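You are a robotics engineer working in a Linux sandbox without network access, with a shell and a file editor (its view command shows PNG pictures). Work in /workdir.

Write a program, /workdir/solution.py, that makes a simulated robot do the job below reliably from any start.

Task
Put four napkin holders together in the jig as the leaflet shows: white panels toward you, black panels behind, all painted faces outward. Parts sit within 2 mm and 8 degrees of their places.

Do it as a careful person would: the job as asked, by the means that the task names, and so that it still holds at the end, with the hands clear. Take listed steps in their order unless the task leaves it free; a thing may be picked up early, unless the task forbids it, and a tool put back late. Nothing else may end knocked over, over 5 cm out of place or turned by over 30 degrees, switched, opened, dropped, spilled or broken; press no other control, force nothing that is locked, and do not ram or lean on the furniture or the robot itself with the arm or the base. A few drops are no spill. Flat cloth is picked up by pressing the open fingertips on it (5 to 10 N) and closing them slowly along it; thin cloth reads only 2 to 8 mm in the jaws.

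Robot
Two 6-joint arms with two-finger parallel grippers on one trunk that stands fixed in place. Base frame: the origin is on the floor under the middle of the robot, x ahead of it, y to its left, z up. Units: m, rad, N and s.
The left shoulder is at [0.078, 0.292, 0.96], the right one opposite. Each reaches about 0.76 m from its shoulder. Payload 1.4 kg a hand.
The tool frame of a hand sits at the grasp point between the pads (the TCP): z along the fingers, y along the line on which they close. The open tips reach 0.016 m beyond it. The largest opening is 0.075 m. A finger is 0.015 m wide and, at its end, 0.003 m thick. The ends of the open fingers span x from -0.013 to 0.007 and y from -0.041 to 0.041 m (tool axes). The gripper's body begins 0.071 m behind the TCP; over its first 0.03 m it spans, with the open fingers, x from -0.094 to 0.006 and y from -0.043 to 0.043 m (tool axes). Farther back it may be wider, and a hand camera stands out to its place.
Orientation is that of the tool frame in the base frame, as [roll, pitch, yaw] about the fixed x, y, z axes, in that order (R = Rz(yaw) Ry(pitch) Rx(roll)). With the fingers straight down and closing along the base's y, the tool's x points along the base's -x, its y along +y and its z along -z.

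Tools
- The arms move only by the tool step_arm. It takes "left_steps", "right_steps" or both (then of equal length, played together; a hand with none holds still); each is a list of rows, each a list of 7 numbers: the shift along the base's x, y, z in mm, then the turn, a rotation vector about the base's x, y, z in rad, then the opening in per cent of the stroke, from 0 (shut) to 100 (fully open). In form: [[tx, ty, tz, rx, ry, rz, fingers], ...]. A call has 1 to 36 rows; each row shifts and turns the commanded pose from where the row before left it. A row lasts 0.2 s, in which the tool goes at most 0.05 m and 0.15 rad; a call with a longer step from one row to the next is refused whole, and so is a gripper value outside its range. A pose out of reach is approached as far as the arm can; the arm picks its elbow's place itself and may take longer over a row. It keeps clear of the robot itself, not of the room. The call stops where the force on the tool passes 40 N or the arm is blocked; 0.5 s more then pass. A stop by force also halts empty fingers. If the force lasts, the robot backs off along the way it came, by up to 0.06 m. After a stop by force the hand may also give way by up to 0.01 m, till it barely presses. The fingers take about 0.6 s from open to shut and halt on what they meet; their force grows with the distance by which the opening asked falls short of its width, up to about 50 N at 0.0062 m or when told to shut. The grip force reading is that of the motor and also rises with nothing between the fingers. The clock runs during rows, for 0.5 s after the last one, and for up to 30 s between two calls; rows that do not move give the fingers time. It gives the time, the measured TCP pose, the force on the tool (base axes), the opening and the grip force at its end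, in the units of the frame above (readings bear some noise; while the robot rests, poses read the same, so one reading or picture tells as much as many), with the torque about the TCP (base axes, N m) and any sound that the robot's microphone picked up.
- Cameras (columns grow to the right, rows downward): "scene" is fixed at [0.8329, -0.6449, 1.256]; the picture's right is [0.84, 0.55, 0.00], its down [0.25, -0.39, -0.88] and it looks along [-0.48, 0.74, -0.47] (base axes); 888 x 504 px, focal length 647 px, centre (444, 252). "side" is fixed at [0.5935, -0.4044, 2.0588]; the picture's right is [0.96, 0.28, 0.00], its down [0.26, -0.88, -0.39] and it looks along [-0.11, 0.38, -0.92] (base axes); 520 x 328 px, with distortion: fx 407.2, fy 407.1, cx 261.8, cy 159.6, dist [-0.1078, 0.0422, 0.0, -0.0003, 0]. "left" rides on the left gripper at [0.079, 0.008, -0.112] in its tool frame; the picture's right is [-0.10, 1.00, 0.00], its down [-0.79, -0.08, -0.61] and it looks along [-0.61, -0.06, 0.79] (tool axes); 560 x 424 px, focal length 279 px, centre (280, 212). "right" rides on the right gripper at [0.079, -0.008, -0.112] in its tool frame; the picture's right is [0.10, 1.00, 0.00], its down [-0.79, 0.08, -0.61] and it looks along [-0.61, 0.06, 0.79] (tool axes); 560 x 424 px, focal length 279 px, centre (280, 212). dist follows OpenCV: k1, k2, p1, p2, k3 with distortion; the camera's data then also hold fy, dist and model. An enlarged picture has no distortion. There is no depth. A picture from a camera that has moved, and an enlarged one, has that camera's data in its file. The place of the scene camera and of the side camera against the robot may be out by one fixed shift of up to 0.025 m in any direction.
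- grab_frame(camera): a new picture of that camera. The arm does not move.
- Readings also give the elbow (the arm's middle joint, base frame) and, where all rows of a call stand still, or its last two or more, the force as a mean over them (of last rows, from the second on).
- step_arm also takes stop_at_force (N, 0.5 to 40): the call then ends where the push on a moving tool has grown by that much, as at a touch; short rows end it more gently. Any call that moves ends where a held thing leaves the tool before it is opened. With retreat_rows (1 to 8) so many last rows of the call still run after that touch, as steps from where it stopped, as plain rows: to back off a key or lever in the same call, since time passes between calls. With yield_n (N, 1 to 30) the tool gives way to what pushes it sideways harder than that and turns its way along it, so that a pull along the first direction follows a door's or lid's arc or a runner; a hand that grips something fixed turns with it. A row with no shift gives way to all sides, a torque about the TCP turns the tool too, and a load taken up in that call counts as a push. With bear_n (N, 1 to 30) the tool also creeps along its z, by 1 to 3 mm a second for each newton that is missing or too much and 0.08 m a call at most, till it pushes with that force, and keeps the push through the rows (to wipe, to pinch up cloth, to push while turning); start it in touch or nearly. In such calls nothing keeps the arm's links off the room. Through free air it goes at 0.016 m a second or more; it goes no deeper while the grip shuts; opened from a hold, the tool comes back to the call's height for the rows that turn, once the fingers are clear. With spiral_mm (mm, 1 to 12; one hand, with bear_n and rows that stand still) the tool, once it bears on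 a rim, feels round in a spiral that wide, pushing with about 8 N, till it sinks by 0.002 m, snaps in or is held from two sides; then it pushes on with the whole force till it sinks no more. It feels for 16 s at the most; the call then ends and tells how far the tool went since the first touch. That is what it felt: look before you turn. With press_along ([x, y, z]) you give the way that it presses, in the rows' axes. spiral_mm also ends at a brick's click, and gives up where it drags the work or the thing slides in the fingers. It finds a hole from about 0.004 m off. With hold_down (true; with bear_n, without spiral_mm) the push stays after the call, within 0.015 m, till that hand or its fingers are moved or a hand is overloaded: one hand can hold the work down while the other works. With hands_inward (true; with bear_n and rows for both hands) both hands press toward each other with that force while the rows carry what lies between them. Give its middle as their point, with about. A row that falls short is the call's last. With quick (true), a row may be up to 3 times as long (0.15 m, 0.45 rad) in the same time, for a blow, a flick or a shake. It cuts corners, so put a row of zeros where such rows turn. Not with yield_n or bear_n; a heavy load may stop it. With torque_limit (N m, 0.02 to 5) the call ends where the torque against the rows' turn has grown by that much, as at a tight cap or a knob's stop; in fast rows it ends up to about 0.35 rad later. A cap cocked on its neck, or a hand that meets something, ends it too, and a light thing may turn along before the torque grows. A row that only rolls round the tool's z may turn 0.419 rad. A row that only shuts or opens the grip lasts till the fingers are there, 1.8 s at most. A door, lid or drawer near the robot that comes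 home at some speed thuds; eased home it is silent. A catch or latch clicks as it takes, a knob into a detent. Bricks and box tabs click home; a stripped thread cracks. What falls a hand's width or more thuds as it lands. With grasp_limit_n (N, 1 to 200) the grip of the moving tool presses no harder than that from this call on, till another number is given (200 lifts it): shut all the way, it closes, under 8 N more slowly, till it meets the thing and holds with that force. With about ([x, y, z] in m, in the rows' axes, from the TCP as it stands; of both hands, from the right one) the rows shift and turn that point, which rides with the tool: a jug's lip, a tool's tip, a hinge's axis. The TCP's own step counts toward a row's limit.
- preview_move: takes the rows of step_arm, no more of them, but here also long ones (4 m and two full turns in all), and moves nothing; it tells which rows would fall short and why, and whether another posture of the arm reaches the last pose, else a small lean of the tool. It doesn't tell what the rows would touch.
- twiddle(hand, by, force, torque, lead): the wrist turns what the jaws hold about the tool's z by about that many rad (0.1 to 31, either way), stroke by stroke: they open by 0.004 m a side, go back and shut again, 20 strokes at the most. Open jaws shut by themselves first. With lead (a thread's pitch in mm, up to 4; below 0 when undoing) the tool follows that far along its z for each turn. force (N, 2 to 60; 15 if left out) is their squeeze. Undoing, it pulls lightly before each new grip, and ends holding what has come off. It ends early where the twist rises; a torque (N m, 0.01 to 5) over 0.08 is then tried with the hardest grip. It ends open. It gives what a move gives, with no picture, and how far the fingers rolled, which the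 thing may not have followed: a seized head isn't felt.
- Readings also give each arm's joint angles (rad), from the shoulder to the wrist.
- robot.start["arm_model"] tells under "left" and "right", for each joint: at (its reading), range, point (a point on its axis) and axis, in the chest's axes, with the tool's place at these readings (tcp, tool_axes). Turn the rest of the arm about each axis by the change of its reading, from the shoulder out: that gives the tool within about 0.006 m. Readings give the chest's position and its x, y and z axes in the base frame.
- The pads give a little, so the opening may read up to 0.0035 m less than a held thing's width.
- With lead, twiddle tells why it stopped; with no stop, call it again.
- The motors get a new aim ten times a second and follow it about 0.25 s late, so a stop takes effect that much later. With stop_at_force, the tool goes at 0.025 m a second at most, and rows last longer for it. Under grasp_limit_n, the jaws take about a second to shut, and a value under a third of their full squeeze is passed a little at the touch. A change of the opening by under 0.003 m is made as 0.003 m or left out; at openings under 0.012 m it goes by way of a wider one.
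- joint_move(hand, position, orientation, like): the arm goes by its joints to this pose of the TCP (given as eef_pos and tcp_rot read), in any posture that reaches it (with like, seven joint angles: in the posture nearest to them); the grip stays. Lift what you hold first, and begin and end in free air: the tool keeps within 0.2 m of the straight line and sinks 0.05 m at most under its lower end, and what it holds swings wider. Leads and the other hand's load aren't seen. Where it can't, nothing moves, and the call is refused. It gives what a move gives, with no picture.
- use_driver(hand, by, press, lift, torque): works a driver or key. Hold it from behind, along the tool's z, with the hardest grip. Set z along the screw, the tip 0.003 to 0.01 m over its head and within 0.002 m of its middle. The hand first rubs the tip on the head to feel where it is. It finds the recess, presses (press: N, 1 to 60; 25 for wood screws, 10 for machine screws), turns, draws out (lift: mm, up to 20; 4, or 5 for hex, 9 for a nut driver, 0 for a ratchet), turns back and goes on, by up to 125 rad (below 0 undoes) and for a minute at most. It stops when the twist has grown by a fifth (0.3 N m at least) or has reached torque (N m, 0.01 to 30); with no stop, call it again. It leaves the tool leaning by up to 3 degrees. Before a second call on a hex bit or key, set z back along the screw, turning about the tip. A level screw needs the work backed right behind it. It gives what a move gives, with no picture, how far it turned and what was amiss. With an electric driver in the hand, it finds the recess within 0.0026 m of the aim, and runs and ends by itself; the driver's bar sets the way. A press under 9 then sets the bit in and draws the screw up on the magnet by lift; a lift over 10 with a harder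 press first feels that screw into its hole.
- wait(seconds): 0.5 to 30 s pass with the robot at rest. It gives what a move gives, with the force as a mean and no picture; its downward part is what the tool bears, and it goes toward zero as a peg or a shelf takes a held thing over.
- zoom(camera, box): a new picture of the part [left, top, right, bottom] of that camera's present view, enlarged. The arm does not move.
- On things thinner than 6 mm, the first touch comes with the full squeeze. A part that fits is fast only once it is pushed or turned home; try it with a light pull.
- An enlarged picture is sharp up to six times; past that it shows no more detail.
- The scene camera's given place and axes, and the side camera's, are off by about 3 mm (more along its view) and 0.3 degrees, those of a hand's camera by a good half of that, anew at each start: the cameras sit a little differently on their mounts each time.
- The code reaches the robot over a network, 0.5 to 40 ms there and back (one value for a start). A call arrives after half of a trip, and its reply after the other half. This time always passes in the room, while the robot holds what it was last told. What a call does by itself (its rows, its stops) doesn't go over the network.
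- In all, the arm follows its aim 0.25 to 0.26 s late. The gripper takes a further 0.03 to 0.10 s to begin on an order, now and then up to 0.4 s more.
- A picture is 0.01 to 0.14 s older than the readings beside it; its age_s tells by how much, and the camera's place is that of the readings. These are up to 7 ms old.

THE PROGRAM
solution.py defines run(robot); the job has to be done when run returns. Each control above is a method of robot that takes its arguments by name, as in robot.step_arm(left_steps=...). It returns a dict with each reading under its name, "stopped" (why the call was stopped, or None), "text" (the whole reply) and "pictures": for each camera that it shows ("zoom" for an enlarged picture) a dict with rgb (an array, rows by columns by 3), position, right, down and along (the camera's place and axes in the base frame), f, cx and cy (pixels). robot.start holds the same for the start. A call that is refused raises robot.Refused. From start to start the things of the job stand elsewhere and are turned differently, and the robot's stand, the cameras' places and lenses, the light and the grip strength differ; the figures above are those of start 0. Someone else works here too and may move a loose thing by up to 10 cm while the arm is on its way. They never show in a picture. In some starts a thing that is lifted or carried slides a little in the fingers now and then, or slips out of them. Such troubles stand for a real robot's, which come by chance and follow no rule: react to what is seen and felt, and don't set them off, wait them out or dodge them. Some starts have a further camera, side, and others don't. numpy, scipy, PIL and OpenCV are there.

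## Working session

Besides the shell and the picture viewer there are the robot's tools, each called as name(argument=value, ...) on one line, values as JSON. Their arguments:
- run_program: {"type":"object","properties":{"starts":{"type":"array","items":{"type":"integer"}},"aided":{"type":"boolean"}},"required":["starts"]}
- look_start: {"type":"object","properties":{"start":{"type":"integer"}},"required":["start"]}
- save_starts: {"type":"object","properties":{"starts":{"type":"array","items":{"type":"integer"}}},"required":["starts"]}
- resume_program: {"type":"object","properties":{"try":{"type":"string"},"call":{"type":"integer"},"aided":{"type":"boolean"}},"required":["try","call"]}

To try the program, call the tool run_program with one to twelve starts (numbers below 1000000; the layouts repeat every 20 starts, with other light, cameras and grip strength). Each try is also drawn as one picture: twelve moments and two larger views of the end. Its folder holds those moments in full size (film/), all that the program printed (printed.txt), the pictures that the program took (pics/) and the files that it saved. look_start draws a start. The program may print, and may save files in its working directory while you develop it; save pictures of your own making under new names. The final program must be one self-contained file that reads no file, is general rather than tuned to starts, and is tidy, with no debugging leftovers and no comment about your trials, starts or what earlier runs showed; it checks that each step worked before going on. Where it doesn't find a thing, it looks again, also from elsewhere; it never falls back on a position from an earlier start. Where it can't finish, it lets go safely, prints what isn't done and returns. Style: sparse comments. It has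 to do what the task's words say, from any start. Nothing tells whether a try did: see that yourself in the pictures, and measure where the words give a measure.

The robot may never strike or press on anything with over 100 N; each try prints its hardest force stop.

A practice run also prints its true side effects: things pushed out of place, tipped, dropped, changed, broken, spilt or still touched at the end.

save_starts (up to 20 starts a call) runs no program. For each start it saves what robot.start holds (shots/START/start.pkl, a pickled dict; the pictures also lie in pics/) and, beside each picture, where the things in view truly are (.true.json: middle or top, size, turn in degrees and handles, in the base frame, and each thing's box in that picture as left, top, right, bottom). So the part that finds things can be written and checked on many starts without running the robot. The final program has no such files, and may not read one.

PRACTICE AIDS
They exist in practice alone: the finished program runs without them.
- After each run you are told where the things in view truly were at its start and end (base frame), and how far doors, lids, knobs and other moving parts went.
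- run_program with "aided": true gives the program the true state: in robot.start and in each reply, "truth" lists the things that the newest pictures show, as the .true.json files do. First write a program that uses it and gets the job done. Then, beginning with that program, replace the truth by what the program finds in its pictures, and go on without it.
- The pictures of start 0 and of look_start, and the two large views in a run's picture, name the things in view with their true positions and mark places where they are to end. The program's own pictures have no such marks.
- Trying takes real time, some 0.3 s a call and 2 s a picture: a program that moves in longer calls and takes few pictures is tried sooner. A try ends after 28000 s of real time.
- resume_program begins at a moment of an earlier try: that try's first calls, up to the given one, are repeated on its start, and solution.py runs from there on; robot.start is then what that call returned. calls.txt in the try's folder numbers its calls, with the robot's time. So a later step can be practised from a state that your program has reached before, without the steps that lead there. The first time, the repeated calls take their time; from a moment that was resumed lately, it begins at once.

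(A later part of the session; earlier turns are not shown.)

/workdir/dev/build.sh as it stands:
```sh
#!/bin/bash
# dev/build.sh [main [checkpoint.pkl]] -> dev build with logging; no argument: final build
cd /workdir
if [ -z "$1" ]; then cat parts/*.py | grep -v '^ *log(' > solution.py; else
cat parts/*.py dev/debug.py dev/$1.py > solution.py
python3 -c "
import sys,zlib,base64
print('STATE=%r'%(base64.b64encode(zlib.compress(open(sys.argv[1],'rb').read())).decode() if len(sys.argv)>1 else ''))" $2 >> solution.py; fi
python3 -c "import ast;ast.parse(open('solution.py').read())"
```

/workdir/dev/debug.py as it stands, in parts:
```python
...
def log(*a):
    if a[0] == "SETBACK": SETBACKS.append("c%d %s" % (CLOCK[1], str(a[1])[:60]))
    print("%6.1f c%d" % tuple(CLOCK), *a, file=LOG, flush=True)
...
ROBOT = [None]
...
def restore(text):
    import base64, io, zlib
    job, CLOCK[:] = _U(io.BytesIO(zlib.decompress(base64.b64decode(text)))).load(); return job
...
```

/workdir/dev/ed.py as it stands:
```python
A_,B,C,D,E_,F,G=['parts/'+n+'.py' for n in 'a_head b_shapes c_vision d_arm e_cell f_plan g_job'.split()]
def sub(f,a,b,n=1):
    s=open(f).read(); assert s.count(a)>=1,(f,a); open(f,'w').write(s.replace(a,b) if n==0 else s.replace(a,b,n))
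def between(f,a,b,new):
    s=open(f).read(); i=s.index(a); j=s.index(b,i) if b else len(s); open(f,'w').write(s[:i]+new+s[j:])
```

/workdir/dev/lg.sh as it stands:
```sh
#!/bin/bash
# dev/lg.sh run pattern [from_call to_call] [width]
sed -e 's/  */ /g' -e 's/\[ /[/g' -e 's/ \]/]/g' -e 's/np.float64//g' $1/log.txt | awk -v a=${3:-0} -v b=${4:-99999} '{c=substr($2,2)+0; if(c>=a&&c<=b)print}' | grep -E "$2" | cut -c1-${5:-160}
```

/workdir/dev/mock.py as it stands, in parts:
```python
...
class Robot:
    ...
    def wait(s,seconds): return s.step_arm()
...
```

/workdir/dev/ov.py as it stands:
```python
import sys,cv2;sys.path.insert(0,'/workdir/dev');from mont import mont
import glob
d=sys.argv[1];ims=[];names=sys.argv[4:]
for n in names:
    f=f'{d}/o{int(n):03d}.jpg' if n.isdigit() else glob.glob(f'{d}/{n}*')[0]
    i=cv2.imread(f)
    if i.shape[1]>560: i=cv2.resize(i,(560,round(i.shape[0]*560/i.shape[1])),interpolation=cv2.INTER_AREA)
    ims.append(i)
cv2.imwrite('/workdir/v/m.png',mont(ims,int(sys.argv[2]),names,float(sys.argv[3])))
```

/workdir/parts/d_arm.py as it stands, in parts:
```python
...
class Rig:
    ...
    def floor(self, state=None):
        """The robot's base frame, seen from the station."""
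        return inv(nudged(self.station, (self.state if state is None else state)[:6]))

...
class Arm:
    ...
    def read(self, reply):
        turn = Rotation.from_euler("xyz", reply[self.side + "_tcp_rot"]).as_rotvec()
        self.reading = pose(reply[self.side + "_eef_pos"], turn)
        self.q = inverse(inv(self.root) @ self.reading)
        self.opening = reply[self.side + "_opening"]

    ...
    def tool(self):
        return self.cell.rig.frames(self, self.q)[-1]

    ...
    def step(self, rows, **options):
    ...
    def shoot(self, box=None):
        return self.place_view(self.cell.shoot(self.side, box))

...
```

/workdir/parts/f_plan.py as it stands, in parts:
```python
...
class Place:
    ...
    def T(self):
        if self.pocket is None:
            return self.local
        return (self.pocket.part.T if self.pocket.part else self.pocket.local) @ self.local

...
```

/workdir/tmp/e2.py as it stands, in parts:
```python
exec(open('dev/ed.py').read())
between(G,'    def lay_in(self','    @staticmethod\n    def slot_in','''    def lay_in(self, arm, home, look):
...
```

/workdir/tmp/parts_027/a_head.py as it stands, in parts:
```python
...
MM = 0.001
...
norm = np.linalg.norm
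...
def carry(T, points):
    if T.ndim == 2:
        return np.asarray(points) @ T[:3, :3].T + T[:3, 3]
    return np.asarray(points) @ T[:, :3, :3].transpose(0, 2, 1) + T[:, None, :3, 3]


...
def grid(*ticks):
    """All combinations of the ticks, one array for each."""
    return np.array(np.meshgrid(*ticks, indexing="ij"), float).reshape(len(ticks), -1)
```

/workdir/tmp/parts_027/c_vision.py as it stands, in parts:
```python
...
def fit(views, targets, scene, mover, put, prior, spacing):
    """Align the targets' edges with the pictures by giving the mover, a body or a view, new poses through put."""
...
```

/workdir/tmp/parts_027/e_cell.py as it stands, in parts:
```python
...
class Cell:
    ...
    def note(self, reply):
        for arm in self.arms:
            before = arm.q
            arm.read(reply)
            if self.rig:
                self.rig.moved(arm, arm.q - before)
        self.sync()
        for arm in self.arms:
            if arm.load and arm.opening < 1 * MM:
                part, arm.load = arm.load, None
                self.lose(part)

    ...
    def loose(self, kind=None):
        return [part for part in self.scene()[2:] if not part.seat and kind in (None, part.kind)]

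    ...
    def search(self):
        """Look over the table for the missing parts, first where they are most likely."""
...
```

```bash
cd /workdir && grep -n -B6 -A8 "held thing left" runs/022_start31/log.txt | sed -e 's/  */ /g' | cut -c1-170; for d in runs/023_start112; do dev/lg.sh $d "SETBACK" | head -20; done; grep -h "SETBACK" runs/02[2-7]*/log.txt | sed -e 's/^.*SETBACK//' | cut -c1-60 | sort | uniq -c | sort -rn
```

```text
284- 254.6 c167 CHECKPOINT
285- 254.6 c167 LAY_DOWN right 
286- 259.1 c168 r 13 cmd [-86. 65.6 118.4 0.3 -22.2 26.1] got [-82.3 65.4 114.6 -0.2 -21.3 26. ] F [-1. -4. -2.] open 48.8 
287- 264.8 c169 r 26 cmd [-268.6 -126.7 -64.5 -29.1 15.7 34.6] got [-267.3 -123.7 -57.5 -27.9 15.8 34.7] F [1. 2. 0.] open 48.8 
288- 267.9 c170 r 13 cmd [-151.3 -81.7 -72.7 -4.2 12.9 29.5] got [-150.2 -79.4 -71.3 -3.7 13.3 29.4] F [ 1. 3. -1.] open 48.8 
289- 267.9 c171 cam r171 0.93 305 [ 2.97 -1.04 0.77 -0.29 -0.63 0.05] o171
290: 270.1 c172 STOP stopped in row 8 (right hand): the held thing left the tool; the commanded pose is now the measured one
291- 270.1 c172 r 8 cmd [ -6.6 0.6 -43.3 0.1 0.7 0.1] got [ -6.4 0.8 -35.9 0.6 0.6 0.3] F [ 0. -0. 1.] open 11.2 {'stop_at_force': 20}
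292- 270.1 c173 cam r173 0.96 430 [ 0.05 -0.47 0.62 -0.23 0. 0.11] o172
293- 271.9 c174 r 3 cmd [0. 0. 0. 0. 0. 0.] got [-0.1 -0.3 -0.3 0. 0. -0. ] F [ 1. -0. 1.] open 59.2 
294- 273.7 c175 r 6 cmd [ 0.1 0.3 45.3 0. -0. -0. ] got [-0.2 0.4 42.9 0.1 0.1 0. ] F [-0. 1. -2.] open 59.2 
295- 273.7 c175 CHOOSE base [-149.87 -136.3 13.58 0.35 0.62 -179.69] [np.float64(40.9), np.float64(-59.5)] ('left', array([ -2.19, -0. , 11.91, -179.71, 0. , 10.2 ]), arr
296- 273.7 c175 CHECKPOINT
297- 273.7 c175 PICK left base 
298- 286.0 c177 r 52 cmd [ 280.3 -301.3 231.7 -37.5 -24.4 -149.5] got [ 273.5 -305. 237.8 -44.3 -11.3 -148.7] F [-0. 1. -1.] open 59.2 
 184.9 c97 SETBACK the base part does not go in
 256.6 c148 SETBACK a base part is no longer where it was
 350.9 c209 SETBACK a base part is no longer where it was
 754.1 c461 SETBACK the black part is not to be made out in the hand
 860.8 c501 SETBACK the black part is not to be made out in the hand
 904.4 c516 SETBACK the black part is not to be made out in the hand
 951.4 c532 SETBACK the black part is not to be made out in the hand
 994.5 c544 SETBACK the black part is not to be made out in the hand
1038.3 c558 SETBACK the black part is not to be made out in the hand
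     34  a black part lies out of reach
     25  the black part is not to be made out in the hand
     15  a base part is no longer where it was
     12  the left hand did not get the base part
     12  the base part is not to be made out in the hand
     12  a black part is not to be found
      3  the base part does not go in
      1  the right arm was stopped on its way: stopped in row 4 (rig
      1  the black part lies badly in the hand
      1  no free way for the left arm
      1  a base part is not to be found
```

```bash
cd /workdir && cat > /tmp/e.py <<'EOF'
exec(open('dev/ed.py').read())
sub(E_,"if arm.load and arm.opening < 1 * MM:","if arm.load and arm.opening < max(1 * MM, arm.width - 8 * MM):")
EOF
python3 /tmp/e.py; dev/build.sh main_t; export OMP_NUM_THREADS=1; (nohup nice -n 15 python3 dev/mock.py $(seq 20 99) > tmp/mock_a.txt 2>&1 &)
```

```text
(no output)
```

run_program(starts=[110,111,113,116,117,119])

```text
start 110: the program ran to its end; ended at 1342 s after 756 calls; force stops 0; side effects: none; picture: runs/031_start110/film.png
truly, at the start (base frame, m): white panel middle [0.257, 0.158, 0.783], turned -45.0 degrees; white panel middle [0.291, 0.192, 0.783], turned -45.0 degrees; white panel middle [0.325, 0.226, 0.783], turned -45.0 degrees; white panel middle [0.358, 0.26, 0.783], turned -45.0 degrees; white base middle [0.491, 0.171, 0.756], turned 164.0 degrees; white base middle [0.389, 0.126, 0.759], turned 146.0 degrees; black panel middle [0.582, -0.168, 0.783], turned -45.0 degrees; black panel middle [0.616, -0.134, 0.783], turned -45.0 degrees; black panel middle [0.649, -0.1, 0.783], turned -45.0 degrees; black panel middle [0.683, -0.066, 0.783], turned -45.0 degrees; white base middle [0.517, -0.22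, 0.743], turned 57.0 degrees; white base middle [0.644, -0.276, 0.75], turned 159.0 degrees; leaflet middle [0.651, 0.318, 0.873], turned -39.0 degrees
truly, at the end (base frame, m): white panel middle [0.443, 0.109, 0.789], turned -45.0 degrees; white panel middle [0.534, 0.018, 0.789], turned -45.0 degrees; white panel middle [0.378, 0.044, 0.789], turned -45.0 degrees; white panel middle [0.469, -0.046, 0.789], turned -45.0 degrees; white base middle [0.457, 0.123, 0.755], turned 135.0 degrees; white base middle [0.392, 0.058, 0.755], turned 135.0 degrees; black panel middle [0.407, 0.073, 0.789], turned 135.0 degrees; black panel middle [0.498, -0.018, 0.789], turned 135.0 degrees; black panel middle [0.563, 0.047, 0.789], turned 135.0 degrees; black panel middle [0.472, 0.138, 0.789], turned 135.0 degrees; white base middle [0.484, -0.032, 0.755], turned -45.0 degrees; white base middle [0.548, 0.032, 0.755], turned 135.0 degrees; leaflet middle [0.651, 0.318, 0.873], turned -39.0 degrees
DONE
cpu 110 setbacks: []

start 111: the program ran to its end; ended at 3304 s after 1121 calls; force stops 0; side effects: none; picture: runs/031_start111/film.png
truly, at the start (base frame, m): white panel middle [0.257, 0.158, 0.783], turned -45.0 degrees; white panel middle [0.291, 0.192, 0.783], turned -45.0 degrees; white panel middle [0.324, 0.226, 0.783], turned -45.0 degrees; white panel middle [0.358, 0.26, 0.783], turned -45.0 degrees; white base middle [0.506, 0.185, 0.743], turned 138.0 degrees; white base middle [0.316, 0.363, 0.752], turned -131.0 degrees; black panel middle [0.582, -0.168, 0.783], turned -45.0 degrees; black panel middle [0.616, -0.134, 0.783], turned -45.0 degrees; black panel middle [0.65, -0.1, 0.783], turned -45.0 degrees; black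 panel middle [0.683, -0.066, 0.783], turned -45.0 degrees; white base middle [0.78, -0.207, 0.754], turned -141.0 degrees; white base middle [0.497, -0.1, 0.759], turned -140.0 degrees; leaflet middle [0.64, 0.308, 0.873], turned -49.0 degrees
truly, at the end (base frame, m): white panel middle [0.257, 0.158, 0.783], turned -45.0 degrees; white panel middle [0.291, 0.192, 0.783], turned -45.0 degrees; white panel middle [0.324, 0.226, 0.783], turned -45.0 degrees; white panel middle [0.358, 0.26, 0.783], turned -45.0 degrees; white base middle [0.484, -0.032, 0.755], turned 135.0 degrees; white base middle [0.457, 0.123, 0.755], turned 135.0 degrees; black panel middle [0.581, -0.169, 0.783], turned -45.0 degrees; black panel middle [0.615, -0.134, 0.783], turned -45.0 degrees; black panel middle [0.65, -0.1, 0.783], turned -45.0 degrees; black panel middle [0.682, -0.066, 0.783], turned -45.0 degrees; white base middle [0.549, 0.033, 0.755], turned 135.0 degrees; white base middle [0.393, 0.06, 0.755], turned -45.0 degrees; leaflet middle [0.64, 0.308, 0.873], turned -49.0 degrees
GAVE UP a black part is not to be found
cpu 361 setbacks: ['c359 a black part is no longer where it was', 'c413 a black part is not to be found', 'c461 a black part is not to be found', 'c512 a black part is not to be found', 'c558 a black part is not to be found', 'c605 a black part is not to be found', 'c659 a black part is not to be found', 'c708 a black part is not to be found', 'c743 a black part is not to be found', 'c805 a black part is not to be found', 'c849 a black part is not to be found', 'c887 a black part is not to be found', 'c935 a black part is not to be found', 'c980 a black part is not to be found', 'c1027 a black part is not to be found', 'c1078 a black part is not to be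 found', 'c1121 a black part is not to be found']

start 113: the program ran to its end; ended at 1317 s after 713 calls; force stops 0; side effects: none; picture: runs/031_start113/film.png
truly, at the start (base frame, m): white panel middle [0.221, 0.264, 0.783], turned -45.0 degrees; white panel middle [0.255, 0.298, 0.783], turned -45.0 degrees; white panel middle [0.289, 0.332, 0.783], turned -45.0 degrees; white panel middle [0.323, 0.366, 0.783], turned -45.0 degrees; white base middle [0.43, 0.305, 0.756], turned 40.0 degrees; white base middle [0.262, 0.498, 0.744], turned 41.0 degrees; black panel middle [0.546, -0.062, 0.783], turned -45.0 degrees; black panel middle [0.58, -0.028, 0.783], turned -45.0 degrees; black panel middle [0.614, 0.006, 0.783], turned -45.0 degrees; black panel middle [0.648, 0.04, 0.783], turned -45.0 degrees; white base middle [0.61, -0.199, 0.745], turned 18.0 degrees; white base middle [0.47, 0.056, 0.759], turned 125.0 degrees; leaflet middle [0.606, 0.424, 0.873], turned -35.0 degrees
truly, at the end (base frame, m): white panel middle [0.408, 0.215, 0.789], turned -45.0 degrees; white panel middle [0.342, 0.151, 0.789], turned -45.0 degrees; white panel middle [0.499, 0.126, 0.789], turned -45.0 degrees; white panel middle [0.434, 0.06, 0.789], turned -45.0 degrees; white base middle [0.422, 0.23, 0.755], turned -45.0 degrees; white base middle [0.356, 0.165, 0.755], turned -45.0 degrees; black panel middle [0.462, 0.089, 0.789], turned 135.0 degrees; black panel middle [0.371, 0.18, 0.789], turned 135.0 degrees; black panel middle [0.527, 0.155, 0.789], turned 135.0 degrees; black panel middle [0.437, 0.244, 0.789], turned 135.0 degrees; white base middle [0.513, 0.14, 0.755], turned -45.0 degrees; white base middle [0.448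, 0.074, 0.755], turned 135.0 degrees; leaflet middle [0.606, 0.424, 0.873], turned -35.0 degrees
DONE
cpu 104 setbacks: []

start 116: the program ran to its end; ended at 1406 s after 805 calls; force stops 0; side effects: none; picture: runs/031_start116/film.png
truly, at the start (base frame, m): white panel middle [0.257, 0.229, 0.783], turned -45.0 degrees; white panel middle [0.291, 0.262, 0.783], turned -45.0 degrees; white panel middle [0.324, 0.296, 0.783], turned -45.0 degrees; white panel middle [0.358, 0.33, 0.783], turned -45.0 degrees; white base middle [0.363, 0.199, 0.759], turned -135.0 degrees; white base middle [0.344, 0.421, 0.743], turned -57.0 degrees; black panel middle [0.582, -0.097, 0.783], turned -45.0 degrees; black panel middle [0.616, -0.063, 0.783], turned -45.0 degrees; black panel middle [0.649, -0.029, 0.783], turned -45.0 degrees; black panel middle [0.683, 0.005, 0.783], turned -45.0 degrees; white base middle [0.411, -0.051, 0.743], turned -117.0 degrees; white base middle [0.477, 0.06, 0.759], turned -166.0 degrees; leaflet middle [0.683, 0.326, 0.873], turned -44.0 degrees
truly, at the end (base frame, m): white panel middle [0.443, 0.181, 0.789], turned -45.0 degrees; white panel middle [0.534, 0.09, 0.789], turned -45.0 degrees; white panel middle [0.378, 0.115, 0.789], turned -45.0 degrees; white panel middle [0.47, 0.025, 0.789], turned -45.0 degrees; white base middle [0.393, 0.129, 0.755], turned -45.0 degrees; white base middle [0.548, 0.104, 0.755], turned -45.0 degrees; black panel middle [0.498, 0.053, 0.789], turned 135.0 degrees; black panel middle [0.407, 0.144, 0.789], turned 135.0 degrees; black panel middle [0.563, 0.118, 0.789], turned 135.0 degrees; black panel middle [0.472, 0.209, 0.789], turned 135.0 degrees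; white base middle [0.458, 0.195, 0.755], turned -45.0 degrees; white base middle [0.484, 0.039, 0.755], turned 135.0 degrees
DONE
cpu 117 setbacks: []

start 117: the program ran to its end; ended at 1718 s after 890 calls; force stops 0; side effects: none; picture: runs/031_start117/film.png
truly, at the start (base frame, m): white panel middle [0.221, 0.264, 0.783], turned -45.0 degrees; white panel middle [0.255, 0.298, 0.783], turned -45.0 degrees; white panel middle [0.289, 0.332, 0.783], turned -45.0 degrees; white panel middle [0.323, 0.366, 0.783], turned -45.0 degrees; white base middle [0.239, 0.13, 0.743], turned 40.0 degrees; white base middle [0.322, 0.462, 0.743], turned 145.0 degrees; black panel middle [0.546, -0.062, 0.783], turned -45.0 degrees; black panel middle [0.58, -0.028, 0.783], turned -45.0 degrees; black panel middle [0.614, 0.006, 0.783], turned -45.0 degrees; black panel middle [0.648, 0.04, 0.783], turned -45.0 degrees; white base middle [0.525, -0.134, 0.743], turned 107.0 degrees; white base middle [0.723, -0.132, 0.756], turned 61.0 degrees; leaflet middle [0.702, 0.256, 0.873], turned -39.0 degrees
truly, at the end (base frame, m): white panel middle [0.408, 0.215, 0.789], turned -45.0 degrees; white panel middle [0.343, 0.15, 0.789], turned -45.0 degrees; white panel middle [0.499, 0.125, 0.789], turned -45.0 degrees; white panel middle [0.433, 0.06, 0.789], turned -45.0 degrees; white base middle [0.513, 0.139, 0.755], turned 135.0 degrees; white base middle [0.357, 0.164, 0.755], turned 135.0 degrees; black panel middle [0.462, 0.088, 0.789], turned 135.0 degrees; black panel middle [0.371, 0.179, 0.789], turned 135.0 degrees; black panel middle [0.527, 0.154, 0.789], turned 135.0 degrees; black panel middle [0.437, 0.244, 0.789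], turned 135.0 degrees; white base middle [0.422, 0.229, 0.755], turned -45.0 degrees; white base middle [0.447, 0.074, 0.755], turned 135.0 degrees
DONE
cpu 131 setbacks: ['c664 the black part is not to be made out in the hand', 'c673 the black part is not to be made out in the hand', 'c681 the black part is not to be made out in the hand', 'c689 the black part is not to be made out in the hand', 'c697 the black part is not to be made out in the hand']

start 119: the program ran to its end; ended at 1876 s after 1065 calls; force stops 0; side effects: none; picture: runs/031_start119/film.png
truly, at the start (base frame, m): white panel middle [0.257, 0.158, 0.783], turned -45.0 degrees; white panel middle [0.291, 0.192, 0.783], turned -45.0 degrees; white panel middle [0.324, 0.226, 0.783], turned -45.0 degrees; white panel middle [0.358, 0.26, 0.783], turned -45.0 degrees; white base middle [0.436, 0.117, 0.759], turned -99.0 degrees; white base middle [0.237, 0.344, 0.758], turned -46.0 degrees; black panel middle [0.582, -0.168, 0.783], turned -45.0 degrees; black panel middle [0.616, -0.134, 0.783], turned -45.0 degrees; black panel middle [0.65, -0.1, 0.783], turned -45.0 degrees; black panel middle [0.683, -0.066, 0.783], turned -45.0 degrees; white base middle [0.495, -0.075, 0.759], turned 173.0 degrees; white base middle [0.804, -0.26, 0.751], turned 69.0 degrees; leaflet middle [0.582, 0.251, 0.873], turned -37.0 degrees
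truly, at the end (base frame, m): white panel middle [0.443, 0.11, 0.789], turned -45.0 degrees; white panel middle [0.535, 0.019, 0.789], turned -45.0 degrees; white panel middle [0.379, 0.045, 0.789], turned -45.0 degrees; white panel middle [0.469, -0.046, 0.789], turned -45.0 degrees; white base middle [0.393, 0.058, 0.755], turned -45.0 degrees; white base middle [0.457, 0.125, 0.755], turned -45.0 degrees; black panel middle [0.407, 0.073, 0.789], turned 135.0 degrees; black panel middle [0.498, -0.017, 0.789], turned 135.0 degrees; black panel middle [0.563, 0.048, 0.789], turned 135.0 degrees; black panel middle [0.472, 0.139, 0.789], turned 135.0 degrees; white base middle [0.483, -0.032, 0.755], turned 135.0 degrees; white base middle [0.549, 0.033, 0.755], turned -45.0 degrees; leaflet middle [0.582, 0.251, 0.873], turned -37.0 degrees
DONE
cpu 155 setbacks: ['c128 the left hand did not get the base part', 'c137 the left arm is held back', 'c154 the left hand did not get the base part', 'c168 the left hand did not get the base part', 'c183 the left hand did not get the base part']
```

```bash
cd /workdir; dev/lg.sh runs/031_start111 "cmd|STOP|SETBACK|HOLD|HAND|PICK|CHOOSE|fit" 338 361 190 | cut -d' ' -f2-; cut -c1-250 tmp/mock_a.txt | grep -E "!|GAVE|CRASH|d d d d"; wc -l tmp/mock_a.txt
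```

```text
645.5 c338 fit base ['l338z'] 0.75 183 moved [-0.13 0. -0.1 0.04 0.12 -0.03] at [65.28 45.08 30.47 -6.52 -3.06 0.17] o249
647.1 c339 l 3 cmd [1.2 -0.7 -5.9 -0.5 -0.4 0.1] got [1.8 -1.4 -6.7 -0.6 -0.5 -0.3] F [-4. -2. 0.] open 48.8 
647.1 c340 fit base ['l340z'] 0.71 173 moved [-0.01 -0.03 0.11 -0.07 -0.14 -0.06] at [67.47 43.35 24.63 -7.19 -3.69 -0.22] o251
652.5 c341 l 22 cmd [-2.9 1.3 -9.7 7.2 3.8 -0.2] got [-2.1 0.4 -6.4 6.6 3.2 0.1] F [-4. -3. 5.] open 48.8 
652.5 c342 fit base ['l342z'] 0.96 182 moved [0.04 0.01 -0.09 0.05 0.5 0.04] at [64.48 46.64 17.82 -0.6 -0.09 0.1] o253
655.1 c343 l 3 cmd [0. 0. 0. 0. 0. 0.] got [-0.1 -0.2 0.9 -0.2 -0.1 -0.] F [-0. 0. -0.] open 58.8 
656.9 c344 l 6 cmd [0.1 0.2 44.4 0.2 0.1 0.] got [-0.2 -0.1 37.7 0.5 0.2 0.3] F [-0. 0. -0.] open 58.8 
658.9 c346 fit base ['l346z'] 0.99 209 moved [-0.39 -0.17 -0.02 0.56 -0.04 -0.09] at [64.08 46.47 17.8 -0.03 -0.13 0.] o255
658.9 c346 CHOOSE black [230. 72. 11.5 0. 0. 0.] [(87.3), (44.2), (20.1), (-22.0)] ('left', array([-45., 0., 52., 0., 120., 0.]), array([42.75]))
658.9 c346 PICK left black 
661.6 c347 l 3 cmd [0. 0. 0. 0. 0. 0.] got [-0.4 0.6 1.1 0.2 0.4 0.1] F [-1. 1. -1.] open 22.7 
664.5 c348 l 12 cmd [129.9 27.3 90.1 0.7 -27.1 -0.1] got [128.5 26.5 93.3 0.3 -26.8 -0.3] F [1. 1. -0.] open 22.7 
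664.5 c350 fit black ['l350z'] 0.80 70 moved [0.04 0.74 -0.01 -0.38 -0.01 0.04] at [230.04 72.74 11.49 -0.38 -0.01 0.04] o257
666.0 c351 l 4 cmd [0.5 1.6 -57.6 -0.3 -0. 0.4] got [1.3 0.9 -56.1 -0.1 -0.4 0.2] F [4. 1. 0.] open 22.7 
666.9 c353 l 1 cmd [-1.2 1.5 -0.4 -0.3 0.2 0.2] got [-0.8 0.9 -1.1 -0.4 0.2 0.3] F [0. 1. 1.] open 22.7 
669.3 c355 l 9 cmd [-0.4 0.8 -40. -0.1 0.1 0.] got [-1.3 0.6 -41.1 -0.2 0.5 0.1] F [-2. -1. 1.] open 22.7 {'stop_at_force': 20}
670.7 c357 l 3 cmd [0. 0. 0. 0. 0. 0.] got [-0. -0.1 -0.5 -0.1 -0.3 -0.1] F [-2. -1. -0.] open 2.1 
672.3 c358 l 5 cmd [-0.1 -0. 18.1 0. -0. -0.] got [-0.4 -0.7 16. -0.1 0.4 -0.1] F [4. 1. -0.] open 2.1 
674.3 c359 SETBACK a black part is no longer where it was
684.9 c361 l 48 cmd [-561.5 8.8 147.8 -24.1 38.4 62.5] got [-561.8 21.7 146.7 -24.4 39.8 61.3] F [2. 1. 2.] open 0.0 
32 ok 34s sim 1013 pL iL|pR iR|pL lL pL iL|d pR lR pL iL|pL hL hR iL|pL hL hR iL|pL iL|pL iL|pL hL iR|!the left hand has no view of it iR|!the left hand has no view of it iR|!the left hand has no view of it iR|!the left hand has no view of it iR|!the
59 ok 22s sim 1030 pL iL|pR iR|pL iL|d !a base part lies out of reach d d d pR lR pL iL|pL hL hR iL|pL hL hR iL|pL iL|pL iL|pR hR iL|pL hL hR iL|pL iL|pL iL|
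85 ok 38s sim 899 pL iL|pL iL|pR iR|d pL lL pL iL|pL hL hR iL|pL hL hR !no free way for the right arm hR iL|pL iL|pL iL|pR iR|pR hR iL|pL iL|pL iL|
90 ok 39s sim 1067 pL iL|pL iL|pR iR|pR lR pL iL|pL hL hR iL|pL hL hR iL|pL iL|pL iL|pL hL iR|!the left hand has no view of it iR|!the left hand has no view of it iR|!the left hand has no view of it iR|!the left hand has no view of it iR|!the left ha
80 tmp/mock_a.txt
```

```bash
cd /workdir && dev/lg.sh runs/031_start117 "STOP|SETBACK|HOLD|HAND|PICK|CHOOSE|fit|LAY|cam" 650 730 190 | cut -d' ' -f2- | head -60
```

```text
c650 cam r650 0.89 323 [-0.36 -0.16 0.69 0. -0.12 0.05] o502
c652 cam r652 0.87 314 [0.33 0.08 -1. -0.02 -0.02 -0.03] o503
c655 HOLD right [-38.1 0. 57.77 -166.42 0. -68.59] [inf]
c655 HAND_OVER right 
c659 cam r659 0.98 178 [-1.74 -0.37 -0.42 0.02 -0.1 0.44] o504
c663 cam l663 0.91 184 [0.21 0.34 -0.14 0.08 -0.01 0.13] o505
c664 fit black ['l664z'] 0.04 11 moved [6.14 -1.25 1.09 -0.13 1.4 1.7] at [108.76 -45.49 162.97 -11.78 -49.54 161.81] o506
c664 fit black ['l664z'] 0.05 14 moved [10. 3.59 -1.58 -6.78 -6.68 -1.67] at [112.62 -40.66 160.3 -25.52 -40.75 162.43] o507
c664 SETBACK the black part is not to be made out in the hand
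c664 HOLD right [-38.1 0. 57.77 -166.42 0. -68.59] [inf]
c664 HAND_OVER right 
c668 cam r668 0.98 165 [-1.12 0.87 0.72 0.04 -0.05 0.07] o508
c672 cam l672 0.90 122 [0.31 -0.27 -0.18 -0.05 -0.02 -0.09] o509
c673 fit black ['l673z'] 0.07 21 moved [5.71 -1.29 -0.1 0.6 2.89 2.69] at [103.49 -70.83 149.53 9.82 -61.01 158.06] o510
c673 fit black ['l673z'] 0.06 17 moved [3.91 2.27 -3.69 0.38 7.64 7.15] at [101.7 -67.27 145.93 18.92 -60.36 160.15] o511
c673 SETBACK the black part is not to be made out in the hand
c673 HOLD right [-38.1 0. 57.77 -166.42 0. -68.59] [inf]
c673 HAND_OVER right 
c677 cam r677 0.99 223 [0.79 0.36 -0.21 -0.15 -0.01 -0.3] o512
c680 cam l680 0.86 139 [-0.45 0.46 1.13 0.21 -0.1 0.15] o513
c681 fit black ['l681z'] 0.04 13 moved [1.87 -1.67 1.69 1.05 2.31 2.66] at [117.15 -60.77 200.7 -3.84 -59.3 157.72] o514
c681 fit black ['l681z'] 0.09 26 moved [7.64 -7.64 9.04 -0.34 -5.84 3.85] at [122.92 -66.74 208.06 -14.98 -59.99 161.08] o515
c681 SETBACK the black part is not to be made out in the hand
c681 HOLD right [-38.1 0. 57.77 -166.42 0. -68.59] [inf]
c681 HAND_OVER right 
c685 cam r685 0.97 156 [0.45 0.1 1.11 0.1 0.02 -0.16] o516
c688 cam l688 0.00 0 [0. 0. 0. 0. 0. 0.] o517
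c689 fit black ['l689z'] 0.03 10 moved [1.82 1.71 -2.9 0.8 3.09 2.19] at [122.89 -120.5 165.97 -21.89 -41.75 156.87] o518
c689 fit black ['l689z'] 0.04 12 moved [8.48 -0.67 0.08 0.01 -4.97 -5.91] at [129.55 -122.89 168.95 -34.94 -39.41 149.22] o519
c689 SETBACK the black part is not to be made out in the hand
c689 HOLD right [-38.1 0. 57.77 -166.42 0. -68.59] [inf]
c689 HAND_OVER right 
c693 cam r693 0.94 190 [-1.62 0.37 0.28 0.06 0.12 0.34] o520
c696 cam l696 0.92 71 [0.06 0.47 -0.18 0.09 0.02 0.04] o521
c697 fit black ['l697z'] 0.02 6 moved [-0.57 -2.54 3.08 -0.51 -1.61 -1.51] at [154.75 -111.67 181.08 -15.08 -48.51 148.72] o522
c697 fit black ['l697z'] 0.09 26 moved [16.03 -8.21 5.69 -9.16 -20.89 -17.99] at [171.35 -117.34 183.7 -46.98 -37.76 136.21] o523
c697 SETBACK the black part is not to be made out in the hand
c697 LAY_DOWN right 
c702 cam r702 0.98 245 [0.91 0.39 -0.35 0.12 -0.33 -0.22] o524
c703 STOP stopped in row 8 (right hand): the force on the tool changed by as much as was asked; the commanded pose now lies on the row's line, as far along as t
c704 cam r704 0.98 249 [-0.26 0.09 0.27 0.02 -0.04 -0.] o525
c708 cam r708 0.99 235 [0.03 0.1 0.32 -0.16 -0.03 -0.24] o526
c708 fit black ['r708'] 0.60 47 moved [-2.03 0.71 1.44 0.26 2.58 -2.07] at [155.56 -185.84 2.99 -89.71 3.65 0.4] o527
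c708 fit black ['r708'] 0.60 47 moved [-0.01 0.01 -0.11 0.36 -0.2 -0.01] at [155.55 -185.83 2.88 -89.35 3.49 0.24] o528
c708 fit black ['r708'] 1.00 57 moved [0.28 0.29 0.45 -0.08 0.41 -2.16] at [157.86 -117.25 2. -1.93 -125.89 126.07] o529
c708 fit black ['r708'] 1.00 57 moved [0.02 0. -0.07 0.04 -0.14 -0.03] at [157.88 -117.25 1.92 -2.11 -125.99 126.08] o530
c708 fit black ['r708'] 1.00 57 moved [-0.05 -0.01 0.01 -0.01 -0. -0.03] at [157.92 -117.26 1.46 -2.45 -126.15 126.16] o531
c708 CHOOSE black [157.92 -117.26 1.46 -2.45 -126.15 126.16] [(86.3)] ('left', array([11.34, -15.94, 34.5 , -89.05, -15.3 , 15.3]), array([40.75]))
c708 PICK left black 
c714 cam l714 0.99 276 [-1. -0.12 0.28 0.13 0.19 0.01] o532
c715 fit black ['l715z'] 0.96 271 moved [-0.77 0.27 1.16 -0.08 0.2 -0.02] at [157.15 -116.99 2.62 -2.26 -125.94 126.15] o533
c715 fit black ['l715z'] 0.79 222 moved [-0.31 0.22 0.08 -0.07 -0.13 -0.03] at [157.65 -116.87 1.51 -2.66 -126.12 126.26] o534
c717 fit black ['l717z'] 0.94 304 moved [0.18 0.61 1.3 -0.06 0.22 0.19] at [157.83 -116.26 2.82 -2.21 -126.04 126.32] o535
c719 fit black ['l719z'] 0.91 309 moved [0.33 -1.3 -0.08 -0.11 -0.12 -0.22] at [158.16 -117.56 2.74 -2.59 -125.87 126.38] o536
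c723 fit black ['l723z'] 0.87 267 moved [0.42 -0.02 0.11 -0.09 0.07 -0.04] at [159.35 -118.71 98.18 -2.34 -125.85 126.21] o537
c723 HOLD left [11.36 -16.42 34.49 -89.15 -15.32 15.28] [inf]
c723 HAND_OVER left 
c725 cam l725 1.00 17 [-0.68 -0.95 -1.08 -0.08 0.27 -0.17] o538
c728 cam r728 1.00 44 [0.47 -0.01 0.97 0.25 -0.18 -0.03] o539
c729 fit black ['r729z'] 0.93 152 moved [2.14 -1.5 -3.07 0.39 -0.07 0.18] at [230.6 -125.96 160.37 68.7 111.55 -115.67] o540
```

```bash
cd /workdir && dev/lg.sh runs/031_start117 "cmd|STOP|SETBACK|HOLD|HAND|PICK|CHOOSE|fit" 640 660 190 | cut -d' ' -f2-; python3 dev/ov.py runs/031_start117 3 0.9 504 506 510 514 522 524; grep -E "^(32|90) " tmp/mock_a.txt | cut -c1-330
```

```text
c640 fit black ['r640z'] 0.72 81 moved [-0.06 -0.09 0.01 -0.23 -0.01 -0.04] at [229.94 -72.09 11.51 -0.23 -0.01 -0.04] o497
c641 r 4 cmd [2.2 -0. -56.4 -0.7 0.2 -0.1] got [4.4 0.6 -55.1 -0.8 0. -0.1] F [-0. -0. 1.] open 24.1 
c643 r 1 cmd [-1.3 -1.1 -1.4 0. 0.3 -0.1] got [-1.8 -0.7 -1.7 -0.2 -0. 0.] F [-1. 2. 0.] open 24.1 
c645 r 1 cmd [-1.1 -0.2 0.2 0.2 0.3 0.] got [-0.8 -2.2 -0.7 0.4 0.4 -0.4] F [-1. 5. -0.] open 24.1 
c647 r 1 cmd [-0.9 0.8 0.9 -0.1 0. 0.3] got [-0.6 2.4 1.9 0.1 0. 0.3] F [1. -2. 2.] open 24.1 
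c649 r 9 cmd [-0.8 0. -40.9 -0.4 0. 0.2] got [-1.1 -2. -40.6 -0.6 0. 0.3] F [1. -6. 2.] open 24.1 {'stop_at_force': 20}
c651 r 1 cmd [-0.1 1. -0.7 0.1 0.1 0.] got [-0.5 2.1 -0.3 0.3 0. 0.1] F [1. -4. 0.] open 24.1 {'stop_at_force': 20}
c653 r 3 cmd [0. 0. 0. 0. 0. 0.] got [-0.1 -1.3 0.8 0.3 0.3 -0.8] F [-0. -2. -0.] open 2.7 
c654 r 5 cmd [0. -0.2 18. 0. 0. -0.] got [-0.6 -0.1 10.8 -0. 1.4 -0.2] F [1. -0. -4.] open 2.7 
c655 r 6 cmd [0.6 -0.9 84.3 0.1 -1.4 0.1] got [0.2 0.8 87.3 -0.7 -2.2 1.] F [-0. -0. -1.] open 2.2 
c655 HOLD right [-38.1 0. 57.77 -166.42 0. -68.59] [inf]
c655 HAND_OVER right 
c656 r 28 cmd [-19. -38.4 -1. 50.8 38.6 -62.9] got [-24. -37.8 2.3 49.8 30. -66.8] F [0. -0. -1.] open 2.2 
c658 r 43 cmd [-40.6 20.5 44.9 12.5 87.5 -75.1] got [-38.8 26.1 43.8 4.5 75.8 -88.3] F [1. 1. -0.] open 2.2 
c660 l 3 cmd [0. 0. 0. 0. 0. 0.] got [-0.1 0.1 -0. 0.1 -0. 0.] F [-0. -0. -1.] open 26.3 
32 ok 34s sim 1013 pL iL|pR iR|pL lL pL iL|d pR lR pL iL|pL hL hR iL|pL hL hR iL|pL iL|pL iL|pL hL iR|!the left hand has no view of it iR|!the left hand has no view of it iR|!the left hand has no view of it iR|!the left hand has no view of it iR|!the left hand has no view of it lR pL iL|pR hR iL|pL iL|pL iL|
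90 ok 39s sim 1067 pL iL|pL iL|pR iR|pR lR pL iL|pL hL hR iL|pL hL hR iL|pL iL|pL iL|pL hL iR|!the left hand has no view of it iR|!the left hand has no view of it iR|!the left hand has no view of it iR|!the left hand has no view of it iR|!the left hand has no view of it lR pR iR|!the left hand has no view of it iR|!the left hand
```

View /workdir/v/m.png

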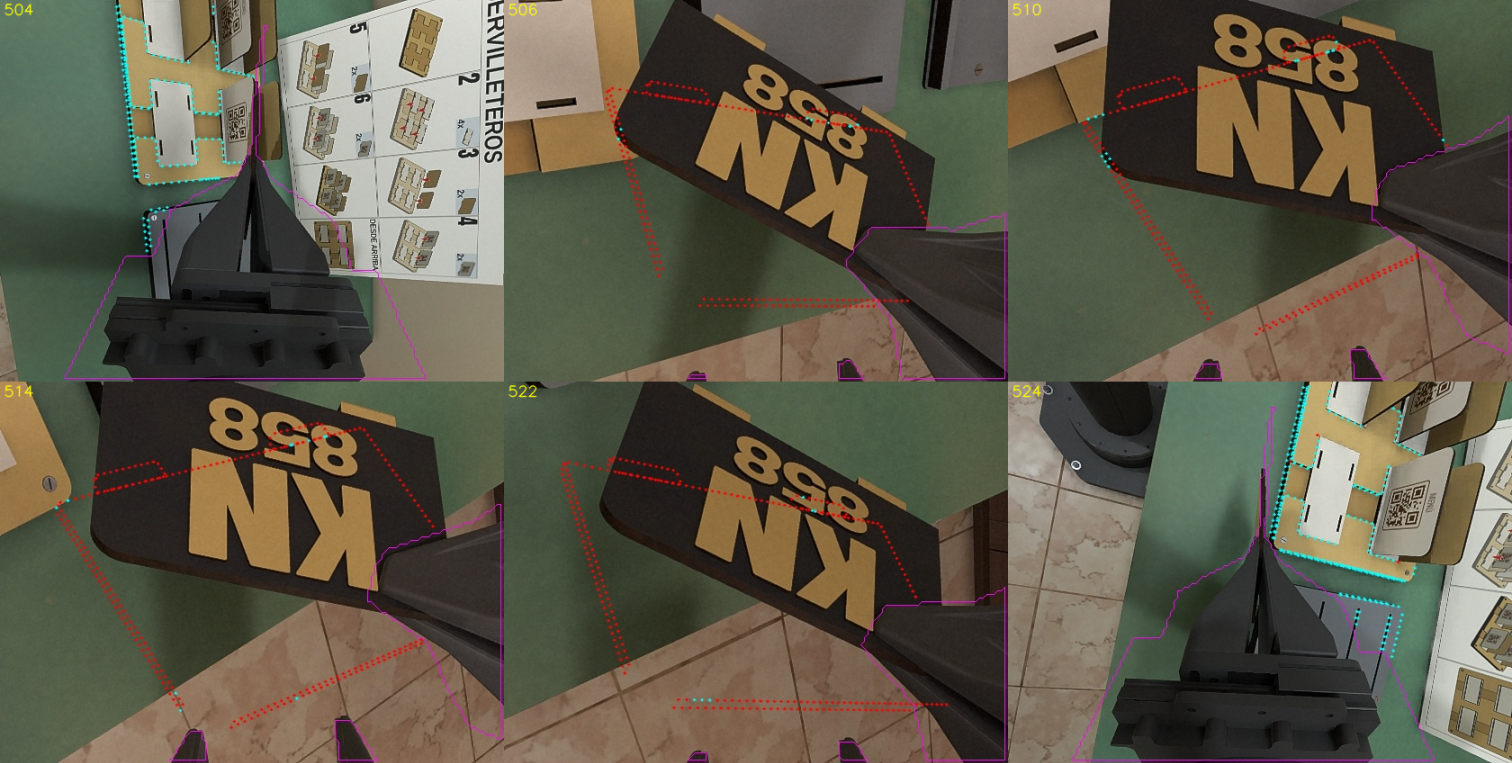

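```bash
cd /workdir && cat > dev/t_grip.py <<'EOF'
import re,glob,sys,numpy as np
from scipy.spatial.transform import Rotation as R
for f in sorted(sum((glob.glob(f'runs/{p}_start*/log.txt') for p in sys.argv[1:]),[])):
    L=open(f).read().split('\n'); out=[]
    for i,l in enumerate(L):
        m=re.search(r'PICK (left|right) (white|black)',l)
        if not m: continue
        opens=[];got=[];hold=None;fit=None
        for k in L[i+1:i+90]:
            c=re.search(r'cmd \[(.*?)\] got \[(.*?)\] F \[(.*?)\] open ([\d.]+)',k)
            if c and float(c[4])<4 and hold is None: opens.append(c[4]); got.append('%.0f'%float(c[2].split()[2]))
            h=re.search(r'HOLD \w+ \[(.*?)\]',k)
            if h and hold is None: hold=np.array(h[1].split(),float)
            g=re.search(r'fit (white|black) .*? ([\d.]+) \d+ moved \[(.*?)\]',k)
            if g and hold is not None: fit=(g[2],np.linalg.norm(np.array(g[3].split(),float)[3:])); break
            if 'SETBACK' in k: break
        if hold is None: out.append(f'{m[1][0]}{m[2][0]} LOST {opens}'); continue
        z=R.from_rotvec(hold[3:],degrees=True).as_matrix()[:,2]
        out.append(f'{m[1][0]}{m[2][0]}({hold[0]:.0f},{hold[2]:.0f},{np.degrees(np.arctan2(-z[0],-z[2])):.0f}) {"/".join(opens)} up{got[1] if len(got)>1 else ""} rot{fit[1] if fit else -1:.0f}')
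    print(f[5:17],' | '.join(out))
EOF
python3 dev/t_grip.py 023 027 031
```

```text
023_start100 lb(-12,55,-60) 3.2/3.2/3.2 up15 rot1 | lb(-1,54,-60) 3.2/3.2/3.2 up18 rot1 | lw(0,57,-22) 2.2/2.2/2.2 up18 rot0 | lw(-0,56,-30) 2.2/2.2/2.2 up19 rot0 | lb(0,56,-60) 3.1/3.1/3.1 up16 rot1 | rb(-37,55,-45) 2.9/3.0/3.0 up17 rot2 | lw(-0,56,-15) 2.2/2.2/2.2 up16 rot0 | lw(-1,57,-22) 2.2/2.2/2.2 up17 rot0
023_start101 rb(-0,55,-37) 3.2/3.2/3.2 up18 rot1 | rb(0,57,-15) 3.2/3.2/3.2 up16 rot1 | rw(-0,56,22) 2.0/2.0/2.0 up16 rot0 | rw(-1,57,7) 2.0/2.0/2.0 up16 rot0 | rb(1,57,-23) 3.2/3.2/3.2 up16 rot1 | rb(-1,56,-7) 3.2/3.2/3.2 up17 rot0 | rw(1,55,22) 2.0/2.0/2.0 up16 rot0 | rw(-1,56,23) 2.0/2.0/2.0 up18 rot0
023_start107 rb(-0,57,-30) 3.2/3.2/3.2 up14 rot0 | rb(-12,57,-8) 3.2/3.2/3.2 up18 rot3 | rw(0,55,22) 2.1/2.1/2.1 up19 rot0 | rw(-0,56,8) 2.1/2.1/2.1 up17 rot0 | rb(1,55,-22) 3.2/3.2/3.2 up18 rot0 | rb(1,55,-8) 3.2/3.2/3.2 up17 rot0 | rw(-0,56,30) 2.1/2.1/2.1 up16 rot0 | rw(-1,55,23) 2.1/2.1/2.1 up17 rot0
023_start109 lb(-38,58,-60) 2.8/2.8/2.8 up12 rot1 | lb(-26,58,-60) 3.0/3.0/3.0 up13 rot1 | rb(-37,56,-45) 2.8/3.0/3.0 up14 rot1 | lw(0,56,-23) 2.0/2.0/2.0 up17 rot0 | lw(0,57,-30) 2.0/2.0/2.0 up17 rot0 | rb(-38,56,-45) 3.0/3.0/3.0 up13 rot1 | lb(2,34,91)  up rot0 | lw(-0,57,-15) 2.0/2.0/2.0 up16 rot0 | lw(0,57,-22) 2.0/2.0/2.0 up17 rot0
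023_start112 lb(-38,58,-60) 2.8/3.0/2.0 up15 rot3 | lb(-26,57,-60) 3.2/3.0/3.0 up14 rot0 | rb(-26,57,-37) 3.2/3.2/3.2 up16 rot0 | lw(-1,57,-23) 2.0/2.0/2.0 up17 rot0 | lw(0,56,-30) 2.0/2.0/2.0 up19 rot0 | rb(-37,56,-45) 3.0/3.0/3.0 up16 rot1 | lb(2,34,92)  up rot1 | lw(-1,57,-15) 2.0/2.0/2.0 up16 rot0 | lw(13,56,-30) 2.0/2.0/2.0 up18 rot0
023_start115 lb(-38,56,-60) 2.9/2.9/2.9 up12 rot2 | lb(-13,56,-60) 3.2/3.2/3.2 up16 rot1
027_start102 lb(-26,56,-60) 3.1/3.1/3.1 up17 rot1 | lb(-13,56,-60) 3.1/3.1/3.1 up14 rot1 | lw(-1,57,-15) 2.2/2.2/2.2 up17 rot0 | lw(-0,56,-30) 2.2/2.2/2.2 up18 rot0 | rb(14,57,-30) 3.1/3.1/3.1 up18 rot-1 | rb(-38,58,-45) 2.8/3.1/3.1 up12 rot2 | lw(-0,56,-15) 2.2/2.2/2.2 up18 rot0 | rw(1,55,15) 2.2/2.2/2.2 up18 rot0
027_start103 lb(-38,54,-60) 3.0/3.0/3.0 up14 rot2 | lb(-38,57,-60) 3.0/3.0/3.0 up12 rot2 | lw(1,57,-22) 2.3/2.3/2.3 up17 rot0 | lw(1,57,-37) 2.3/2.3/2.3 up17 rot0 | rb(0,56,-60) 3.0/3.0/3.0 up16 rot1 | lb(-26,57,-60) 3.0/3.0/3.0 up14 rot1 | lw(0,58,-15) 2.3/1.9/1.9 up16 rot0 | lw(-0,57,-30) 2.3/2.3/2.3 up17 rot0
027_start104 lb(-38,56,-60) 3.0/3.0/3.0 up13 rot2
027_start105 
027_start106 lb(-39,56,-60) 2.9/2.9/2.6 up10 rot1
027_start108 lb(1,57,-60) 3.2/3.2/3.2 up14 rot1 | lb(1,58,-60) 2.9/2.9/2.9 up13 rot1 | lw(0,56,-15) 2.2/2.2/2.2 up17 rot0 | lw(-1,56,-22) 2.2/2.2/2.2 up18 rot0 | lb(1,58,-60) 3.2/3.2/3.2 up15 rot1 | rb(-37,56,-45) 2.9/2.9/2.9 up13 rot1 | lw(-1,57,-7) 2.2/2.2/2.2 up15 rot0 | lw(1,57,0) 2.2/2.2/2.2 up18 rot1
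031_start110 lb(-38,58,-60) 2.8/2.8/2.8 up12 rot1 | lb(-38,57,-60) 2.8/2.8/2.8 up12 rot2 | lw(13,56,-7) 2.2/2.2/2.2 up18 rot0 | lw(13,56,-38) 2.2/2.2/2.2 up18 rot0 | rb(-49,51,-60) 2.2/1.9/1.9 up15 rot1 | lb(-26,58,-60) 3.1/3.1/3.1 up14 rot0 | lw(0,56,-15) 2.2/2.2/2.2 up17 rot0 | lw(0,56,-30) 2.2/2.2/2.2 up18 rot0
031_start111 lb LOST ['2.1', '2.1']
031_start113 lb(-0,58,-52) 3.1/3.1/3.1 up14 rot0 | lb(-0,54,-52) 3.1/3.1/3.1 up17 rot1 | lw(12,57,8) 2.0/2.0/2.0 up16 rot0 | lw(-0,56,-15) 2.0/2.0/2.0 up17 rot0 | lb(-0,54,-45) 3.1/3.1/3.1 up18 rot0 | lb(-1,55,-45) 3.1/3.1/3.1 up17 rot0 | lw(-1,57,7) 2.0/2.0/2.0 up17 rot0 | lw(0,57,-15) 2.0/2.0/2.0 up16 rot0
031_start116 lb(-26,57,-60) 3.0/3.0/3.0 up17 rot1 | lb(0,56,-60) 3.0/3.0/3.0 up15 rot0 | lw(14,57,-7) 1.9/1.9/1.9 up18 rot0 | lw(-0,57,-23) 2.1/2.1/2.1 up17 rot0 | lb(-0,55,-59) 3.0/3.0/3.0 up17 rot1 | rb(-38,57,-45) 2.7/2.7/2.7 up12 rot2 | lw(1,57,-15) 1.9/1.9/1.9 up15 rot0 | lw(1,57,-23) 2.1/2.1/2.1 up18 rot0
031_start117 lb(-1,54,-60) 3.1/3.1/3.1 up17 rot1 | lb(0,56,-52) 3.1/3.1/3.1 up18 rot1 | lw(-0,58,7) 2.2/2.2/2.2 up16 rot1 | lw(-1,56,-22) 2.2/2.2/2.2 up17 rot0 | lb(0,56,-53) 3.1/3.1/3.1 up16 rot1 | rb(-38,58,-45) 2.7/2.7/2.2 up11 rot2 | lb(11,34,90)  up rot0 | lw(-0,57,-0) 2.2/2.2/2.2 up18 rot0 | lw(-0,57,-22) 2.2/2.2/2.2 up17 rot2
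031_start119 lb(-40,54,-59) 2.9/2.9/3.0 up16 rot2 | lb(-38,55,-60) 2.9/3.0/3.0 up14 rot1 | lw(26,57,-7) 2.1/2.1/2.1 up16 rot0 | lw(12,57,-30) 2.1/2.1/2.1 up17 rot0 | rb(-49,51,-60) 2.1/2.1/2.1 up17 rot1 | lb(-26,57,-60) 3.0/3.0/3.0 up15 rot0 | lw(-0,56,-15) 2.1/2.1/2.1 up17 rot0 | lw(0,57,-30) 2.1/2.1/2.1 up17 rot0
```

```bash
cd /workdir && cat > dev/main_x.py <<'EOF'
def checkpoint(job): pass
def run(robot):
    DUMP["fits"]=False; ROBOT[0]=robot
    job=restore(STATE); cell=job.cell; arm=cell.arms[0]; arm.asked=0; cell.note(robot.wait(seconds=.5))
    part=max(cell.loose("black"),key=lambda p:p.T[1,3])
    v=cell.shoot("scene"); v.T=cell.rig.floor()@v.stated
    box=v.box(carry(part.T,grid((-.06,.06),0,(0,.14)).T)); ims=[]
    for k in range(12):
        ims.append(cell.shoot("scene",box).rgb[::2,::2,::-1])
        print(k,(arm.tool[:3,3]*1e3).round(1),cell.reply["left_ft_force"],cell.reply["left_moment"],arm.opening,cell.reply["left_grasp_force"],cell.reply["stopped"])
        arm.step([[0,0,.004 if k<6 else .008,0,0,0]])
    cv2.imwrite("m.png",np.vstack([np.hstack(ims[k:k+4]) for k in (0,4,8)]))
EOF
dev/build.sh main_x runs/031_start111/k0346.pkl
```

```text
(no output)
```

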